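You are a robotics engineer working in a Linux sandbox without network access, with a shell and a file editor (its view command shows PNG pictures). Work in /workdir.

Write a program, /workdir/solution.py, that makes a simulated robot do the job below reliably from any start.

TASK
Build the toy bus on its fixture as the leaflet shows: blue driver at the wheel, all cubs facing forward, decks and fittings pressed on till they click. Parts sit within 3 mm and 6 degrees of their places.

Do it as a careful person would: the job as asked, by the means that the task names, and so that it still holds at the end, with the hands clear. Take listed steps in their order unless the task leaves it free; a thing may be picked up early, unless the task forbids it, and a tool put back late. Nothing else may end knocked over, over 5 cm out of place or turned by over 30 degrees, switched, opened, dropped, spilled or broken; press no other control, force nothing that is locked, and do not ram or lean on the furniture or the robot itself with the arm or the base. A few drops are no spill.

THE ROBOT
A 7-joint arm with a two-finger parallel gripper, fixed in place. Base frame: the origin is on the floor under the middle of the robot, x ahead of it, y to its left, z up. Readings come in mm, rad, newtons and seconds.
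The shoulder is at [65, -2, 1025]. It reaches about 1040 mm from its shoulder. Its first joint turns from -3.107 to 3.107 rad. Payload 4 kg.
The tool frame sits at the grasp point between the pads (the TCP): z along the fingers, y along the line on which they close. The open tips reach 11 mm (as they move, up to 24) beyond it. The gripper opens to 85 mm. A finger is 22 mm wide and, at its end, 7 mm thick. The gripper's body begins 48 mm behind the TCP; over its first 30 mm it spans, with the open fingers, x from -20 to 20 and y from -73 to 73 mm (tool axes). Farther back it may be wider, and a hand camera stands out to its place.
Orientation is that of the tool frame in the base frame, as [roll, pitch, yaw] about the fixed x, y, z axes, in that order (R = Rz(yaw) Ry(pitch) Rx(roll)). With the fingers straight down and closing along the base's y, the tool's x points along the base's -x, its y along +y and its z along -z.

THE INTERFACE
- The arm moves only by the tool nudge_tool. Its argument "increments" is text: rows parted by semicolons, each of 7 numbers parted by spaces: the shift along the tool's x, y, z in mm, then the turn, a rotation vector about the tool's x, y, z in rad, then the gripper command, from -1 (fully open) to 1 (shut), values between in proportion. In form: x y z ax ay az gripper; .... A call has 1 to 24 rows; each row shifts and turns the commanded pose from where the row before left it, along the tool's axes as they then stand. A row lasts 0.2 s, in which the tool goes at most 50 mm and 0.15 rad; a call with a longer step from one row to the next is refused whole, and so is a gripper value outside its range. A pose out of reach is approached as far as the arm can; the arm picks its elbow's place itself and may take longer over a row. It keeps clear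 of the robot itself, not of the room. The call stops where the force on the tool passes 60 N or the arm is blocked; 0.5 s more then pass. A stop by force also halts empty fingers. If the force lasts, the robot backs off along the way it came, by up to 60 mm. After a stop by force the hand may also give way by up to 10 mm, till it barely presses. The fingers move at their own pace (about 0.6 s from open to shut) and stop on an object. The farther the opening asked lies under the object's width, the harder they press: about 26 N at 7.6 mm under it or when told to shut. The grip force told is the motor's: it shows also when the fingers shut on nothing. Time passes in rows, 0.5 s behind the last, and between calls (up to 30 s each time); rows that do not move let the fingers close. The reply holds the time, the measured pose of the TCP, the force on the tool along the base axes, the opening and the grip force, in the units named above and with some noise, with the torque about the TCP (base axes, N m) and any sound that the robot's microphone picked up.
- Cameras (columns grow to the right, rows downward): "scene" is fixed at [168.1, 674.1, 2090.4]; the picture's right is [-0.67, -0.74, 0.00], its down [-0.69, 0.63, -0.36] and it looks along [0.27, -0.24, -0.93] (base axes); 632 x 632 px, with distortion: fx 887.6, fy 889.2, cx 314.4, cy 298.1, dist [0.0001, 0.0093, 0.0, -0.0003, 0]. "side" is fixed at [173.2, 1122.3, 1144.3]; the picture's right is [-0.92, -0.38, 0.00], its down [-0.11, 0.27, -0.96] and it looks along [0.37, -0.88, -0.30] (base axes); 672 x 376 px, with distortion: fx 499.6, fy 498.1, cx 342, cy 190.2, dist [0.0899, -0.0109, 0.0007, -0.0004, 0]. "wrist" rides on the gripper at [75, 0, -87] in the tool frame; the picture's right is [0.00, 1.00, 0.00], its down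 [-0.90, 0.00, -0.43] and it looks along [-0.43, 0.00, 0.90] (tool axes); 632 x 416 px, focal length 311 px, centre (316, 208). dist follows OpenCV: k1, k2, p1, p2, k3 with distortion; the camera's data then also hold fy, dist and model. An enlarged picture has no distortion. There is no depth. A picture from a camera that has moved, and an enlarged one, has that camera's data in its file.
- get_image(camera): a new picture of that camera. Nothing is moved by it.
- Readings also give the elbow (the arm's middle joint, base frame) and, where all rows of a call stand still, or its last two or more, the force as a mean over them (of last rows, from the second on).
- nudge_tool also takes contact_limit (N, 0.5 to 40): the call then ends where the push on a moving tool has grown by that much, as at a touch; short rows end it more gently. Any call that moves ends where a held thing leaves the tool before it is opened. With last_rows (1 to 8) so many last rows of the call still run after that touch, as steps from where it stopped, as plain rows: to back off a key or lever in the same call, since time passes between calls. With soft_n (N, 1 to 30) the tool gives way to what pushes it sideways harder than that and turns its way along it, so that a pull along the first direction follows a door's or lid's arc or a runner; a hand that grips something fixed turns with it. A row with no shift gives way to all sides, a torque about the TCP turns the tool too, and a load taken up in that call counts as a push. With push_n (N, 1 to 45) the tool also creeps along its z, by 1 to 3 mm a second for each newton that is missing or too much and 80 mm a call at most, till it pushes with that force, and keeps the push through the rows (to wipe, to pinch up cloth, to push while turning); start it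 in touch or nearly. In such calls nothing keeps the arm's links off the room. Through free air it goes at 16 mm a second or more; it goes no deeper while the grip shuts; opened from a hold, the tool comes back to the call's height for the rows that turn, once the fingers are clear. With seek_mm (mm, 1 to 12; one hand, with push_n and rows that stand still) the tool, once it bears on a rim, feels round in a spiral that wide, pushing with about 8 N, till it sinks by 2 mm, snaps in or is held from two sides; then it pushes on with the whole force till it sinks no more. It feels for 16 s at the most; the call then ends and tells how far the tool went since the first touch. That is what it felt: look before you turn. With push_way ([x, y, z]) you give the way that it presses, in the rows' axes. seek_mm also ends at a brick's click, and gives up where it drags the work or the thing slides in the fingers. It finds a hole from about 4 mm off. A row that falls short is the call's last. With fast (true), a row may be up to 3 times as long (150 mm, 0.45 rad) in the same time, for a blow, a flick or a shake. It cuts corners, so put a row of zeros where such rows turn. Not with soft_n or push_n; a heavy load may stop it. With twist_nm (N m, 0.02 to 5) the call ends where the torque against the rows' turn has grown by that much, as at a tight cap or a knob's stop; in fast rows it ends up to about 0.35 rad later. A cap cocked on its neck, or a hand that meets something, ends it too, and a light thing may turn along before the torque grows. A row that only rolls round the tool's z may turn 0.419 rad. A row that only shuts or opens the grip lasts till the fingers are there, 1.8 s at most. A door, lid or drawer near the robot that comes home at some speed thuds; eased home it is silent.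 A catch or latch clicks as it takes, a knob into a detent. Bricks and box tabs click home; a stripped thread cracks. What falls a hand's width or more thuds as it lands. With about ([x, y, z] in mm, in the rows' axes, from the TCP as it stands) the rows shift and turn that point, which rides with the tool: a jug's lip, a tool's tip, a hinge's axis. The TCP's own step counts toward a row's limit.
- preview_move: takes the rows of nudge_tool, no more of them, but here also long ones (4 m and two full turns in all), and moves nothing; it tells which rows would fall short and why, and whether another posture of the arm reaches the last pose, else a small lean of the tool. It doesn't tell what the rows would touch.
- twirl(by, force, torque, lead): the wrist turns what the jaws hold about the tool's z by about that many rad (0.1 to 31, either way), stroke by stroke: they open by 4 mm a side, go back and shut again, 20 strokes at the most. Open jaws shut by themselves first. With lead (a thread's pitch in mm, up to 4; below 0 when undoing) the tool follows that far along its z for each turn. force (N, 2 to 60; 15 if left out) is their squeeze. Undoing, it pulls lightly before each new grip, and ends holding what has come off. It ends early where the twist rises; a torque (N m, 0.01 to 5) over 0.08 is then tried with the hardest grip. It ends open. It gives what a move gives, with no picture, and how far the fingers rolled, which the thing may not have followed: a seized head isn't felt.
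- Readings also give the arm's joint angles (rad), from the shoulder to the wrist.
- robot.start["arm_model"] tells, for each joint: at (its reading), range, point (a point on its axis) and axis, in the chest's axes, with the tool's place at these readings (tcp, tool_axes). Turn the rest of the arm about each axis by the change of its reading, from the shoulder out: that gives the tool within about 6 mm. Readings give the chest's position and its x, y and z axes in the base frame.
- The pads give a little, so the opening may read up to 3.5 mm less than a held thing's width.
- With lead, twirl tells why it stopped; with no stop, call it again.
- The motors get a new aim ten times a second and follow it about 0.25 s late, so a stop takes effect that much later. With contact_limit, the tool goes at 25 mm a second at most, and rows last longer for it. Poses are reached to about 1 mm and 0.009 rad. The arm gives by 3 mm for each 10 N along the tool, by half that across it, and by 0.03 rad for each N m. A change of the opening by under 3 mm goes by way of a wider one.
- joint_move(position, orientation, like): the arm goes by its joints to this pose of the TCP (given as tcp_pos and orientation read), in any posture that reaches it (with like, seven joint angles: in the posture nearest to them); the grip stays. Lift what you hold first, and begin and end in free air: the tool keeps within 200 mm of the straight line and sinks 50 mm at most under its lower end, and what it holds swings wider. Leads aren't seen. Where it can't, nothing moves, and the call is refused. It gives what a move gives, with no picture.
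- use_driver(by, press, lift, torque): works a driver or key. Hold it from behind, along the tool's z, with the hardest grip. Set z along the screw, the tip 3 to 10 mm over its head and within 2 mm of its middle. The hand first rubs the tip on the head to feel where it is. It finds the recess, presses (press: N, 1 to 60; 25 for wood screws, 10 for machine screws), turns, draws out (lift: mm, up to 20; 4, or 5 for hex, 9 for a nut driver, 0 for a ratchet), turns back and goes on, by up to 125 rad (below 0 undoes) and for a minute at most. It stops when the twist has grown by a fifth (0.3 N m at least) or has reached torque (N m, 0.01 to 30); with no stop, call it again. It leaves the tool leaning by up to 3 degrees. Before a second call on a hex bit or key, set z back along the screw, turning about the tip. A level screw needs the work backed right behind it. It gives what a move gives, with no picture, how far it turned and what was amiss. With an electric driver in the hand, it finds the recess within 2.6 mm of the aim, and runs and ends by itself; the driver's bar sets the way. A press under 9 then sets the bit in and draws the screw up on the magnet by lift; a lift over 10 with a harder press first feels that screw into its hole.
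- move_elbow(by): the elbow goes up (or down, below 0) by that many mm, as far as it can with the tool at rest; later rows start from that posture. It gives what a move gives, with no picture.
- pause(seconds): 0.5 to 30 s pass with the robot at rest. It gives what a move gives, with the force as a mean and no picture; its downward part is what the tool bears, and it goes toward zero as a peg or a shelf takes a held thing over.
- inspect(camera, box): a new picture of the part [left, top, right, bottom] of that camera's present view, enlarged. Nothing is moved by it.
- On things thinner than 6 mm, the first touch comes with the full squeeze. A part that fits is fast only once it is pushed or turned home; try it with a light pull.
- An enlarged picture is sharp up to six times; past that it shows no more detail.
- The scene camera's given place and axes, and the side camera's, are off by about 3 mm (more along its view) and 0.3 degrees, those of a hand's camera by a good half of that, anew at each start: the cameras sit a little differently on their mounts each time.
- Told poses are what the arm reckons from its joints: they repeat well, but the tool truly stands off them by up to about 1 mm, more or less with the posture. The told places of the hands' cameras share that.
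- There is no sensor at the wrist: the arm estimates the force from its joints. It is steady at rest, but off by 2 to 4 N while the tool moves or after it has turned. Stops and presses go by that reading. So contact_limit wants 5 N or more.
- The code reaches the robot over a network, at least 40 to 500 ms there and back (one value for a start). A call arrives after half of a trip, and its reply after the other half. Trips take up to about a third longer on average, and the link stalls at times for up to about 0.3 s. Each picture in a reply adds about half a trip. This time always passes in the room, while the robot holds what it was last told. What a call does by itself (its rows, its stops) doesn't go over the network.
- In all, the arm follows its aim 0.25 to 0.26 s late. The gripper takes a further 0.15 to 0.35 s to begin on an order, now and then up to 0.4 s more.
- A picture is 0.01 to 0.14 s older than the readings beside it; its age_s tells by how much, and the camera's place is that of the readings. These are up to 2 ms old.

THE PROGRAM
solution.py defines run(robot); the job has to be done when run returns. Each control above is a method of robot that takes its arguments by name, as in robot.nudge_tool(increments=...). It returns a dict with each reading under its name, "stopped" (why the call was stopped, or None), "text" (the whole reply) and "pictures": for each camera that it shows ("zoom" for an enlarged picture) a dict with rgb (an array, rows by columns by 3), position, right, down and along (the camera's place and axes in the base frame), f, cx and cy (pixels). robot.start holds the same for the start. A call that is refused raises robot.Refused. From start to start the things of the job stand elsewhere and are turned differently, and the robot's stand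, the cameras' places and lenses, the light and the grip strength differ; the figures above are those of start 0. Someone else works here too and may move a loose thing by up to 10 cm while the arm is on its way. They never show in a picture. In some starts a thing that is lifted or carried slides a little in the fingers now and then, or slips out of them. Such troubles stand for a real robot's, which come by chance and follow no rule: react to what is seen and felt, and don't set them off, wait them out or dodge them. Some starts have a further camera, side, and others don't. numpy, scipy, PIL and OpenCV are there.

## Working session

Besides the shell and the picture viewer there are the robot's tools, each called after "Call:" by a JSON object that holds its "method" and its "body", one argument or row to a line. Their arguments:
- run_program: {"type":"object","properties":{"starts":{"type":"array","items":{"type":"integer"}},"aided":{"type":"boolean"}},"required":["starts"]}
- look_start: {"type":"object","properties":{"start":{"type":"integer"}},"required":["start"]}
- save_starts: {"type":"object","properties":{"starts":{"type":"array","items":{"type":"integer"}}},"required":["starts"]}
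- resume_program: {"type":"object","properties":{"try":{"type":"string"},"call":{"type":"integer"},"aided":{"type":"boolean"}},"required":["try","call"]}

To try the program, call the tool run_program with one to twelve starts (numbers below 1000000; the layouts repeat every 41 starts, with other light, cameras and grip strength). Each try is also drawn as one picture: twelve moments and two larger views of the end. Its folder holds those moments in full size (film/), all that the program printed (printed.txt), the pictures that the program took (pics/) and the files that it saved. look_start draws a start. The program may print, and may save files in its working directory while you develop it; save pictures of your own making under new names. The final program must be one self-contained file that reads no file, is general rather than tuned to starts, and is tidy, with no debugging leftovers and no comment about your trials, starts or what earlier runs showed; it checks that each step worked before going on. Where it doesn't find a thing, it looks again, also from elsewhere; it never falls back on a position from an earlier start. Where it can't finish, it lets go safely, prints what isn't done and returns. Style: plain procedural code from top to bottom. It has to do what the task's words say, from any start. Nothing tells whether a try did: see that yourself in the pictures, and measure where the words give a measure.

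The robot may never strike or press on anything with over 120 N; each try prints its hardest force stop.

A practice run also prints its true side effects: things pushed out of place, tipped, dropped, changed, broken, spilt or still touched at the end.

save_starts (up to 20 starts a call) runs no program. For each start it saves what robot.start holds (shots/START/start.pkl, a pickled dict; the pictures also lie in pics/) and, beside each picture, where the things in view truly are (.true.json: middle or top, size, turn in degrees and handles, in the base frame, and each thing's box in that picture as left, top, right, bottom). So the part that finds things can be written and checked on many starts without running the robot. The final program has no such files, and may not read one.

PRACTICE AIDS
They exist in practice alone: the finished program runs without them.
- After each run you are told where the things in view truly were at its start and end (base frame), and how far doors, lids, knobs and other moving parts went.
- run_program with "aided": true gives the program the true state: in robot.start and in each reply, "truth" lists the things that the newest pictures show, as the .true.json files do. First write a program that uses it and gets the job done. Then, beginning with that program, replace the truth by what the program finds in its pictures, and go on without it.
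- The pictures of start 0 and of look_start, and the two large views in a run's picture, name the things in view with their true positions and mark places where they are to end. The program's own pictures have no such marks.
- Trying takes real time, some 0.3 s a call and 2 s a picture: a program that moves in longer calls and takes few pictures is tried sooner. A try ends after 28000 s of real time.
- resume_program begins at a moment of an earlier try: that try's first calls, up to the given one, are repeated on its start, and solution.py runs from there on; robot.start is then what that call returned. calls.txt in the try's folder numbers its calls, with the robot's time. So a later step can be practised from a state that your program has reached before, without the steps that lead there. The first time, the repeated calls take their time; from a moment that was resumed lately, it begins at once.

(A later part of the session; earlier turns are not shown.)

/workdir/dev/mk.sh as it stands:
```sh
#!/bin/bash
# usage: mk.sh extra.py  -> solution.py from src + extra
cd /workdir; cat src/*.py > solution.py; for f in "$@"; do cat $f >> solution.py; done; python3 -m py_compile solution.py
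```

```bash
cd /workdir && cat src/60_handle.py src/70_job.py; cat dev/dbg.py
```

```text
# ---------------------------------------------------------------- handling the parts

def fit(thing, views, span, slack, axes=np.eye(3), guess=None):
    """The thing's pose as the views show it, within the span of where it is thought to be, and the agreement."""
    shape, near = SHAPES[thing["kind"]], as_blockers(around(thing))
    T = search(shape, thing["T"] if guess is None else guess, views, span, near, axes)
    return refine(shape, T, views, slack, near, axes)


def ranked(thing, fits, views):
    """The fits, those first that the views bear out best."""
    shape, near = SHAPES[thing["kind"]], as_blockers(around(thing))
    return sorted(fits, key=lambda pair: -evidence(shape, pair[0], views, near))


def best_way_round(thing, T, views, slack):
    """The best fit among the pose's turns about the thing's own upright line."""
    shape, near = SHAPES[thing["kind"]], as_blockers(around(thing))
    yaws = range(0, shape["period"] or 1, 15 if thing["kind"] in ROUND else 180)
    return ranked(thing, [refine(shape, turned(shape, T, yaw), views, slack, near) for yaw in yaws], views)[0]


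def strewn(shape, T, span, count, axes=np.eye(3)):
    """Poses strewn within the span round T."""
    frame = pivot(shape, T, axes)
    return [frame @ twist(step) @ inverse(frame) @ T for step in RANDOM.uniform(-1, 1, (count, 6)) * span]


def fit_freely(thing, guesses, views):
    """The best fit in any posture that can be reached from these guesses."""
    shape, ground = SHAPES[thing["kind"]], relief(others(thing), STATE["table"])
    span, slack = np.array([3, 3, 3, 4, 4, 4]), (3, 3, 3, 6, 6, 6)
    fits = ranked(thing, [fit(thing, views, span, slack, guess=T) for T in guesses], views)
    for share, keep in ((1, 3), (0.6, 2), (0.3, 1)):
        starts = [T for best, _ in fits[:keep] for T in strewn(shape, best, share * np.array([6, 6, 12, 15, 15, 15]), 8)]
        starts[::2] = [come_to_rest(shape, T, ground) for T in starts[::2]]
        fits = ranked(thing, fits[:keep] + [fit(thing, views, span, slack, guess=T) for T in starts], views)
        fits[0] = ranked(thing, [fits[0], best_way_round(thing, fits[0][0], views, slack)], views)[0]
    return righted(shape, fits[0][0]), fits[0][1]


def forget(thing, why):
    STATE.update(things=others(thing), stale=True)
    raise Setback("the %s %s" % (thing["kind"], why))


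def look_over(thing):
    """Measures a loose thing and its neighbours with the hand camera."""
    kind, shape, views = thing["kind"], SHAPES[thing["kind"]], two_views(thing, 28)
    slack = (3, 3, 0.1, 0, 0, 8)
    T, agreement = best_way_round(thing, fit(thing, views, (6, 6, 0, 0, 0, 10), slack)[0], views, slack)
    if agreement < 0.45 or not stands(thing):
        seed = np.r_[middle_of(thing)[:2], corners_of(thing)[:, 2].min()]
        found = [best_near(kind, views[0], seed, others(thing), rest) for rest in resting_turns(shape)]
        T, agreement = fit_freely(thing, [T, thing["T"]] + [guess["T"] for guess in found if guess["score"]], views)
        if lean_of(T) < 4 and abs(T[2, 3] - STATE["table"]) < 1.5:
            T, agreement = best_way_round(thing, pose([*T[:2, 3], STATE["table"]], yaw_of(T)), views, slack)
    if agreement < 0.33:
        STATE["mistaken"].append(thing)
        forget(thing, "isn't where it was")
    thing.update(T=T, measured=True)
    if kind == "cub":
        votes = [shirt_votes(T, view, as_blockers(around(thing))) for view in views]
        thing["shirt"] = {name: sum(vote[name] for vote in votes) for name in SHIRTS}
    for other in around(thing, 20):
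        if other["kind"] not in FURNITURE and not other.get("built"):
            T, agreement = fit(other, views, (4, 4, 0, 0, 0, 0), (2, 2, 0, 0, 0, 2))
            if agreement > 0.5:
                other["T"] = T


def settle(goal):
    """Goes to the goal and corrects what the arm misses it by."""
    for _ in range(3):
        go(goal)
        if np.abs(untwist(inverse(goal) @ STATE["tool"]) / [1, 1, 2, 1, 1, 0.6]).max() < 0.4:
            break


def lower(goal):
    """Goes down to the goal gently; tells by how much a touch kept the tool short of it."""
    reply = move(goal, stride=2.5, contact_limit=7)
    return STATE["tool"][2, 3] - goal[2, 3] if reply["stopped"] else 0.0


def press(goal, force):
    """Goes down to the goal, ever slower, and on till it pushes with that force; the hand then eases off."""
    rises = [25, 20, 16, 13, 10.5, 8, 6, 4, *np.arange(2.5, -0.6 * force - 3, -force / 8)]
    height = STATE["aimed"][2, 3] - goal[2, 3]
    if not move(*[raised(goal, rise) for rise in rises if rise < height - 0.5], contact_limit=force)["stopped"]:
        move(goal)


def reach_for(thing, plan):
    """Brings the open fingers down beside the thing, after a last look from just above it."""
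    set_grip(plan["opening"])
    tool = thing["T"] @ plan["pose"]
    above = max(corners_of(thing)[:, 2].max() + 8 - hand_bottom(tool, plan["opening"]), 15)
    travel(raised(tool, above))
    T, agreement = fit(thing, [hand_view(corners_of(thing))], (4, 4, 0, 0, 0, 0), (2, 2, 0, 0, 0, 0.5))
    if agreement < 0.28:
        forget(thing, "has been moved")
    thing["T"], tool = T, T @ plan["pose"]
    go(raised(tool, above))
    if lower(tool) > 1.5:
        forget(thing, "stopped the fingers on their way down")


def holding():
    """Whether something keeps the fingers from closing as far as they are told."""
    return STATE["width"] > 42.5 * (1 - STATE["grip"]) + 2


def fit_in_hand(hold, tries):
    """How the held thing seems to sit in the fingers, and the agreement; it has slid only if that fits far better."""
    thing = STATE["held"]
    shape, view, near = SHAPES[thing["kind"]], hand_view(corners_of(thing)), as_blockers(around(thing))
    start, axes, rolls = view["tool"] @ hold, view["tool"][:3, :3], thing["kind"] in ROUND and shape["period"] > 0
    best = refine(shape, start, [view], (3, 0.3, 3, 0, 3, 0), near, axes)
    most = 1.15 * evidence(shape, best[0], [view], near)
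    for guess in strewn(shape, raised(start, -2), (4, 0, 6, 0, 12, 30 * rolls), tries, axes):
        T, agreement = fit(thing, [view], (3, 0, 4, 0, 6, 10 * rolls), (3, 0.3, 3, rolls, 6, 6 * rolls), axes, guess)
        slide = untwist(inverse(pivot(shape, start, axes)) @ T @ inverse(start) @ pivot(shape, start, axes))
        worth = evidence(shape, T, [view], near) * (1 - np.abs(slide) @ [0.01, 0.01, 0.005, 0.003, 0.003, 0.002])
        if worth > most:
            best, most = (T, agreement), worth
    return inverse(view["tool"]) @ best[0], best[1]


def pick(thing, plan):
    """Grips the thing and lifts it; a glance beforehand lets it be found again if it falls."""
    STATE["earlier view"] = glance(ASIDE)
    reach_for(thing, plan)
    set_grip(plan["width"] - 14)
    if not holding() or abs(STATE["width"] - plan["width"]) > (3.5 if stands(thing) else 6):
        set_grip(plan["opening"])
        forget(thing, "isn't between the fingers as it should be")
    missed = untwist(inverse(STATE["tool"]) @ thing["T"] @ plan["pose"]) * [1, 0, 1, 0, 1, 0]
    STATE.update(held=thing, hold=twist(missed) @ inverse(plan["pose"]), plan=dict(plan, goal=thing["T"]))
    STATE["seeming"] = fit_in_hand(STATE["hold"], 0)[0]
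    go(raised(STATE["aimed"], 20))


def look_in_hand():
    """Compares the held thing with how it looked before, and allows for what it has slid."""
    kind, (now, agreement) = STATE["held"]["kind"], fit_in_hand(STATE["seeming"], 24)
    if not holding() or agreement < 0.3:
        raise Setback("the %s can't be made out in the fingers" % kind)
    sights = [unit(apply(T, SHAPES[kind]["corners"]) - CAMERA[:3, 3]) for T in (now, STATE["seeming"])]
    if np.linalg.norm(sights[0] - sights[1], axis=1).mean() > 0.005 or abs(yaw_of(inverse(now) @ STATE["seeming"])) > 2.5:
        STATE.update(hold=now @ inverse(STATE["seeming"]) @ STATE["hold"], seeming=now)


def let_go(width):
    STATE["held"] = None
    set_grip(width)
    move(raised(STATE["aimed"], 25))


def set_down(thing, plan):
    """Carries the held thing to the plan's goal, lowers it till it rests and lets it go."""
    tool = plan["goal"] @ inverse(STATE["hold"])
    travel(raised(tool, HOVER))
    press(tool, 6)
    thing.update(T=plan["goal"], measured=False)
    thing.pop("place", None)
    let_go(max(plan["opening"], STATE["width"] + 7))


def rake(thing, plan):
    """Draws the thing along the table with the fingertips."""
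    tool, way = plan["tool"], plan["way"]
    set_grip(plan["opening"])
    travel(raised(tool, 55))
    if lower(tool) > 1.5:
        forget(thing, "stopped the fingers on their way down")
    send([np.r_[5 * way @ tool[:3, :3], 0, 0, 0]] * (plan["length"] // 5), contact_limit=18)
    drawn = max((STATE["tool"] - tool)[:3, 3] @ way - 5, 0)
    thing.update(T=pose(way * drawn) @ thing["T"], measured=False)
    move(pose(-3 * way) @ STATE["aimed"], raised(STATE["aimed"], 55))


def shift_one(things):
    """Takes the next measure to park the first of the things that can be gripped; tells whether there is one."""
    for thing in things:
        plan = moving_plan(thing, others(thing))
        if plan and thing.get("measured"):
            pick(thing, plan)
            set_down(thing, plan)
            STATE["earlier view"] = None
        elif plan:
            look_over(thing)
        if plan:
            return True
    return False


def make_way(thing, goal):
    """Takes one measure toward a grip on the thing: moves what is in the way, or the thing itself."""
    direct, moving = fitting_plan(thing, goal, fixed_things()), moving_plan(thing, fixed_things())
    if not shift_one(in_the_way(thing, direct) + [thing] + in_the_way(thing, moving)):
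        plan = raking_plan(thing, others(thing))
        if not plan:
            forget(thing, "offers no grip")
        rake(thing, plan)


# ---------------------------------------------------------------- putting the parts on the bus

def insert(thing, goal):
    """Sets the held thing into its place and presses it home; a part that should click is held till it does."""
    clicks, clicking = STATE["clicks"], thing["kind"] in CLICKING
    for _ in range(2):
        travel(raised(goal @ inverse(STATE["hold"]), HOVER))
        look_in_hand()
        tool = goal @ inverse(STATE["hold"])
        settle(raised(tool, HOVER))
        press(tool, 9)
        seated = thing["T"][2, 3] < goal[2, 3] + 2.6
        if seated and clicking and STATE["clicks"] == clicks:
            press(tool, 16)
        if STATE["clicks"] > clicks or (seated and holding() and not clicking):
            return
    STATE["unchecked"] = True
    raise Setback("the %s doesn't go into its place" % thing["kind"])


def press_with_fingertips(thing):
    """Presses on the middle of a part that sits in its place, till it clicks."""
    opening = 30 if thing["kind"] in DECKS else 0
    set_grip(opening)
    points, own = cloud(others(thing)), skin_of(thing)
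    tools = [aim([*thing["T"][:2, 3], 0], yaw_of(thing["T"]) + heading) for heading in (ALONG if opening else ANY)]
    top = own[np.linalg.norm(own[:, :2] - thing["T"][:2, 3], axis=1) < 20, 2].max()
    tools = [raised(tool, top + tip_reach(opening)) for tool in tools]
    tool = max(tools, key=lambda tool: in_reach(tool) * clearance(tool, opening, points))
    travel(raised(tool, 12))
    press(tool, 25)
    move(raised(STATE["aimed"], 30))
    set_grip(60)


def misfit(thing, T):
    """How far a built thing at T is from its place; 1 is as much as is let pass."""
    off = untwist(inverse(thing["place"]) @ T)
    off[5] = wrap(off[5], SHAPES[thing["kind"]]["period"] or 1)
    return np.max(np.abs(off) / [2, 2, 2.8, 4.5, 4.5, 3.5])


def check_fit(thing):
    """Takes a close look at a built thing; one that doesn't sit right, and hasn't clicked, counts as loose again."""
    views, slack = two_views(thing, 14), (2, 2, 2, 2, 2, 5)
    T, agreement = best_way_round(thing, fit(thing, views, (3, 3, 3, 0, 0, 5), slack)[0], views, slack)
    if (agreement < 0.4 or misfit(thing, T) > 1) and thing["kind"] not in CLICKING:
        T, agreement = fit_freely(thing, [T, thing["T"]], views)
    if agreement > 0.3 and misfit(thing, T) < 1:
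        thing["T"] = pose([*T[:2, 3], thing["place"][2, 3]], yaw_of(T))
    elif thing["kind"] not in CLICKING:
        STATE["unchecked"] = True
        if agreement < 0.33:
            forget(thing, "isn't in its place")
        thing.update(T=T, built=None)
        raise Setback("the %s doesn't sit right" % thing["kind"])


def check_bus():
    """Looks over the topmost deck and all that stands on it; after a pop, what had clicked is pressed again."""
    for deck in [thing for kind in DECKS for thing in fixed_things() if thing["kind"] == kind][-1:]:
        riders = [thing for thing in fixed_things() if thing.get("built") and thing["built"][2] == deck["kind"]]
        for thing in [deck] + riders:
            if STATE["popped"] and thing["kind"] in CLICKING:
                press_with_fingertips(thing)
        check_fit(deck)
        views = two_views(deck, 40)
        for thing in riders:
            if thing["kind"] not in CLICKING:
                T, agreement = fit(thing, views, (2, 2, 2, 0, 0, 8), (2, 2, 2, 2, 2, 5))
                if agreement < 0.45 or misfit(thing, T) > 1:
                    check_fit(thing)
    STATE.update(unchecked=False, popped=False)


def fit_on(thing, plan, step):
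    pick(thing, plan)
    insert(thing, plan["goal"])
    let_go(STATE["width"] + 6)
    thing.update(built=step, T=plan["goal"], place=plan["goal"])
    check_fit(thing)
    STATE["earlier view"] = None


# ---------------------------------------------------------------- the job

def begin(robot):
    model = robot.start["arm_model"]
    points = np.array(model["point"])
    STATE.clear()
    STATE.update({"robot": robot, "grip": -1.0, "held": None, "clicks": 0, "popped": False, "things": [], "mistaken": [],
                  "stale": True, "unchecked": False, "earlier view": None, "table": 740.0, "mount": np.eye(4), "scene mount": np.eye(4),
                  "wrist view": make_view(robot.start["pictures"]["wrist"]),
                  "scene view": make_view(robot.start["pictures"]["scene"]),
                  "shoulder": points[1] + robot.start["chest position"],
                  "arm lengths": np.linalg.norm(points[[3, 5]] - points[[1, 3]], axis=1),
                  "hand length": np.linalg.norm(model["tcp"] - points[5])})
    note(robot.start)
    STATE["aimed"] = STATE["tool"]


def find_in(view, middle, radius, fallen):
    found = find_things(view, middle, radius, STATE["things"], fallen, STATE["mistaken"])
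    for thing in STATE["things"]:
        if thing["kind"] == "cub" and "shirt" not in thing:
            thing["shirt"] = shirt_votes(thing["T"], view)
    return found


def still_there(thing, view):
    shape, near = SHAPES[thing["kind"]], as_blockers(around(thing))
    covered = hidden(skin_of(thing)[::10], view["pose"][:3, 3], near).mean() > 0.5
    return covered or judge(shape, thing["T"], view, near)[1] > 0.3


def take_stock():
    """Finds what is lacking: with the scene camera and the arm on either side, then with the hand camera."""
    again = bool(STATE["things"])
    for azimuth in (ASIDE, 100):
        view = survey(azimuth)
        if azimuth == ASIDE:
            STATE["things"] = fixed_things() + [thing for thing in loose_things() if still_there(thing, view)]
        found = find_in(view, np.array([600, 200, STATE["table"]]), 650, again)
        if azimuth == ASIDE:
            STATE["table view"], STATE["bare table"] = found
        if not lacking(STATE["things"]):
            break
    for azimuth, distance in itertools.product(range(60, -31, -30), (400, 580)):
        if lacking(STATE["things"]):
            travel(from_polar([distance, azimuth, STATE["table"] + 215, 0, 0, -12]))
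            middle = np.r_[(STATE["shoulder"] + level(azimuth) * (distance + 60))[:2], STATE["table"]]
            find_in(hand_view(middle + box(-130, 130, -130, 130, 0, 1)), middle, 190, again)
    STATE["stale"] = False


def next_part(kind, shirt):
    """The loose part that suits the step best: likeliest in colour, then nearest to the fixture."""
    def lead(thing):
        return thing["shirt"][shirt] - max(thing["shirt"][name] for name in SHIRTS if name != shirt) if shirt else 0

    parts = [thing for thing in loose_things() if thing["kind"] == kind and (lead(thing) >= 0 or not thing.get("measured"))]
    return min(parts, default=None, key=lambda thing: (-np.clip(round(lead(thing) * 20), -1, 1), from_fixture(thing)))


def from_fixture(thing):
    return np.linalg.norm(thing["T"][:2, 3] - the("fixture")["T"][:2, 3])


def hemmed_in():
    """The small parts that stand too near the fixture to be gripped once the bus is tall."""
    return [thing for thing in loose_things() if thing["kind"] not in DECKS and from_fixture(thing) < 150
            and stands(thing) and not stays_in_reach(thing, next_grips(thing), [])]


def strays():
    """The loose things that have toppled or lie on others, topmost first; not those that are all but in place."""
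    things = [thing for thing in loose_things()
              if not stands(thing) and ("place" not in thing or lean_of(inverse(thing["place"]) @ thing["T"]) > 8)]
    return sorted(things, key=lambda thing: -middle_of(thing)[2])


def open_steps():
    return [step for step in STEPS if not any(thing.get("built") is step for thing in STATE["things"])]


def advance(step):
    """Takes the next measure toward a step of the leaflet."""
    kind, shirt, support, place = step
    if not any(thing["kind"] == "fixture" for thing in STATE["things"]) or not next_part(kind, shirt):
        STATE["stale"] = True
        raise Setback("the %s or the fixture isn't to be found" % kind)
    thing, goal = next_part(kind, shirt), the(support)["T"] @ pose(place)
    if not the("fixture").get("measured"):
        calibrate(the("fixture"))
    elif shift_one(strays()):
        return
    elif STATE["unchecked"]:
        check_bus()
    elif kind == "pillar" and shift_one(hemmed_in()):
        return
    elif not thing.get("measured"):
        look_over(thing)
    elif lean_of(thing["T"]) < 8 and (plan := fitting_plan(thing, goal, others(thing))):
        fit_on(thing, plan, step)
        STATE["unchecked"] = not open_steps() or open_steps()[0][0] in DECKS or STATE["popped"]
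    else:
        make_way(thing, goal)


def recover():
    """Empties the hand: what it still holds is parked on the table, or else put back."""
    thing, plan = STATE["held"], STATE["plan"]
    if holding():
        set_down(thing, parking_plan(thing, [dict(plan, pose=inverse(STATE["hold"]))]) or plan)
    else:
        STATE.update(held=None, things=others(thing), stale=True, unchecked=True)
        set_grip(60)


def unwind():
    """Lifts the hand a little and rolls it halfway back to the middle of its range."""
    move(raised(STATE["aimed"], 40))
    if abs(STATE["joints"][6]) > 2.6 and STATE["tool"][2, 3] > STATE["table"] + 120:
        send([np.array([0, 0, 0, 0, 0, np.degrees(STATE["joints"][6]) / 24])] * 12)


def run(robot):
    begin(robot)
    unwind()
    setbacks = []
    for turn in range(300):
        hopeless = turn > 290 or any(setbacks.count(setback) > 3 for setback in setbacks)
        try:
            if STATE["held"]:
                recover()
            elif hopeless or not (open_steps() or STATE["unchecked"]):
                glance(0)
                break
            elif STATE["stale"]:
                take_stock()
            elif open_steps():
                advance(open_steps()[0])
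            else:
                check_bus()
        except (Setback, robot.Refused) as setback:
            print("Setback:", setback)
            setbacks.append((len(open_steps()), str(setback)))
            if setbacks.count(setbacks[-1]) > 6:
                break
            unwind()
    print("Not done: " + ", ".join(step[0] for step in open_steps()) if open_steps() else "The bus is built.")


# ======== development hooks
import pickle, time, traceback, copy, sys, builtins
np.set_printoptions(precision=2,suppress=True,linewidth=200)
PICS=[0]; MAXPICS=520; LOG=[]; CALLS=[0]; LAST=[None]; SNAPS={}; TEXT=[]
def log(*a): TEXT.append(' '.join(str(x) for x in a))
def print(*a,**k):
    log('!!',*a); builtins.print('[%d]'%CALLS[0],*a)
def slim(v): return {k:(slim(x) if k=='changes' else x) for k,x in v.items() if k not in ('rgb','slopes','bare','seen')}
class Spy:
    def __init__(s,r): s.r=r; s.start=r.start; s.Refused=r.Refused; LAST[0]=r.start
    def __getattr__(s,n):
        f=getattr(s.r,n)
        def g(**k):
            CALLS[0]+=1; PICS[0]+=n in('inspect','get_image')
            assert PICS[0]<MAXPICS,'too many pictures'
            r=f(**k); LAST[0]=r if 'time_s' in r else LAST[0]
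            if n not in ('inspect','get_image'):
                extra=[l for l in r['text'].split('\n') if l.split(':')[0] not in ('time_s','tcp_pos','orientation','force','torque','gripper_width','gripper_force','joint angles','elbow','chest position','chest axes','mean force') and not l.startswith('joints allow')]
                if extra or n!='nudge_tool': log('    [%d]'%CALLS[0],n if n!='nudge_tool' else '',' | '.join(extra)[:260],'tcp',np.array(r['tcp_pos']),'w',r['gripper_width'],'' if n=='nudge_tool' and 'changed by' in r['text'] else np.array(r['joint angles']))
            return r
        return g
def wrapper(name):
    def deco(f):
        old=globals()[name]
        def g(*a,**k): return f(old,*a,**k)
        globals()[name]=g
    return deco
def caller(): return [f.name for f in traceback.extract_stack()[:-1] if f.name not in ('g','w','<listcomp>','<genexpr>','<lambda>','caller','logfit')]
@wrapper('enlarged')
def w(old,*a,**k):
    v=old(*a,**k); v['call']=CALLS[0]; return v
def logfit(who,thing,views,T,a,axes=np.eye(3),**k):
    fr=pivot(SHAPES[thing['kind']],thing['T'],axes)
    log('  fit[%d] %s %s a=%.2f d='%(CALLS[0],who,thing['kind'],a),untwist(inverse(fr)@T@inverse(thing['T'])@fr))
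    LOG.append(dict(who=who,kind=thing['kind'],T0=thing['T'],T=T,a=a,views=[slim(v) for v in views],near=[(t['kind'],t['T']) for t in around(thing)],axes=axes,**k))
@wrapper('fit')
def w(old,thing,views,*a,**k):
    T,s=old(thing,views,*a,**k); who=caller()[-1]
    if who in ('reach_for','check_bus'): logfit(who,thing,views,T,s)
    return T,s
@wrapper('best_way_round')
def w(old,thing,T,views,slack):
    T,s=old(thing,T,views,slack); who=caller()[-1]
    if who!='fit_freely': logfit(who,thing,views,T,s)
    return T,s
@wrapper('fit_freely')
def w(old,thing,guesses,views):
    T,s=old(thing,guesses,views); logfit('FREE '+caller()[-1],thing,views,T,s); log('     lean %.0f bottom %.1f'%(lean_of(T),bottom_of(thing['kind'],T)-STATE['table'])); return T,s
VIEW=[None]
@wrapper('hand_view')
def w(old,*a,**k):
    VIEW[0]=old(*a,**k); return VIEW[0]
@wrapper('fit_in_hand')
def w(old,hold,tries):
    h,s=old(hold,tries); v=VIEW[0]; logfit('in_hand',dict(STATE['held'],T=v['tool']@hold),[v],v['tool']@h,s,v['tool'][:3,:3]); LOG[-1]['near']=[(t['kind'],t['T']) for t in around(STATE['held'])]; return h,s
def save():
    pickle.dump(dict(log=LOG,snaps=SNAPS),open('dbg.pkl','wb')); open('log.txt','w').write('\n'.join(TEXT)+'\n')
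def snap():
    SNAPS[CALLS[0]]=copy.deepcopy({k:(slim(v) if k.endswith('view') and v else v) for k,v in STATE.items() if k not in ('robot','bare table')})
SEEN=[None]
@wrapper('advance')
def w(old,step):
    if SEEN[0] is not step:
        SEEN[0]=step
        log('STEP',STEPS.index(step),step,'call',CALLS[0],'t=%.0f'%LAST[0]['time_s'],'cpu %.0f'%time.process_time())
    snap(); return old(step)
@wrapper('recover')
def w(old):
    snap(); log('RECOVER call',CALLS[0],'holding',holding(),STATE['width']); return old()
@wrapper('check_bus')
def w(old):
    snap(); log(' check_bus call',CALLS[0]); return old()
@wrapper('take_stock')
def w(old):
    snap(); before=list(STATE['things']); c=CALLS[0]; old()
    (print if before else log)('STOCK call',c,'-',CALLS[0],'lacking',lacking(STATE['things']),'gone',[t['kind'] for t in before if not any(t is u for u in STATE['things'])],'new',['%s %s %.2f%s'%(t['kind'],t['T'][:3,3].round().astype(int).tolist(),t['score'],' LEAN %.0f'%lean_of(t['T']) if lean_of(t['T'])>5 else '') for t in STATE['things'] if not any(t is u for u in before) and (before or t['score']<0.5)])
@wrapper('calibrate')
def w(old,f):
    old(f); log('mount',untwist(STATE['mount']),'table %.2f'%STATE['table'],'fixture',f['T'][:3,3],'%.2f'%yaw_of(f['T']))
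@wrapper('pick')
def w(old,thing,plan):
    log('  pick' if 'fit_on' in caller() else '  SHIFT',thing['kind'],thing['T'][:3,3],'yaw %.1f lean %.0f'%(yaw_of(thing['T']),lean_of(thing['T'])),'tilt %.0f'%(180-lean_of(thing['T']@plan['pose'])),'w %.1f %.1f'%(plan['width'],plan['opening']),'room %.1f'%plan['room'],'to',plan['goal'][:3,3],'lean %.0f'%lean_of(plan['goal']),{k:round(float(v),2) for k,v in thing.get('shirt',{}).items()} or '')
    old(thing,plan); log('  held w=%.1f f=%.1f'%(STATE['width'],LAST[0]['gripper_force']))
@wrapper('look_in_hand')
def w(old):
    h=STATE['hold']; old()
    if h is not STATE['hold']: log('  SLID',untwist(STATE['hold']@inverse(h)))
@wrapper('press')
def w(old,goal,force):
    old(goal,force); log('  pressed %d: off'%force,STATE['tool'][:3,3]-goal[:3,3],'F',np.array(LAST[0]['force']))
@wrapper('rake')
def w(old,thing,plan):
    log('  RAKE',thing['kind'],thing['T'][:3,3],plan['way'],plan['length'],polar(plan['tool'])); old(thing,plan)
@wrapper('run')
def w(old,robot):
    try: old(Spy(robot))
    except Exception: print(traceback.format_exc())
    print('END pics',PICS[0],'t=%.0f'%LAST[0]['time_s'],'cpu %.0f'%time.process_time())
    save()
```

```bash
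cd /workdir && dev/mk.sh dev/dbg.py && cp -r src dev/src_015
```

```text
(no output)
```

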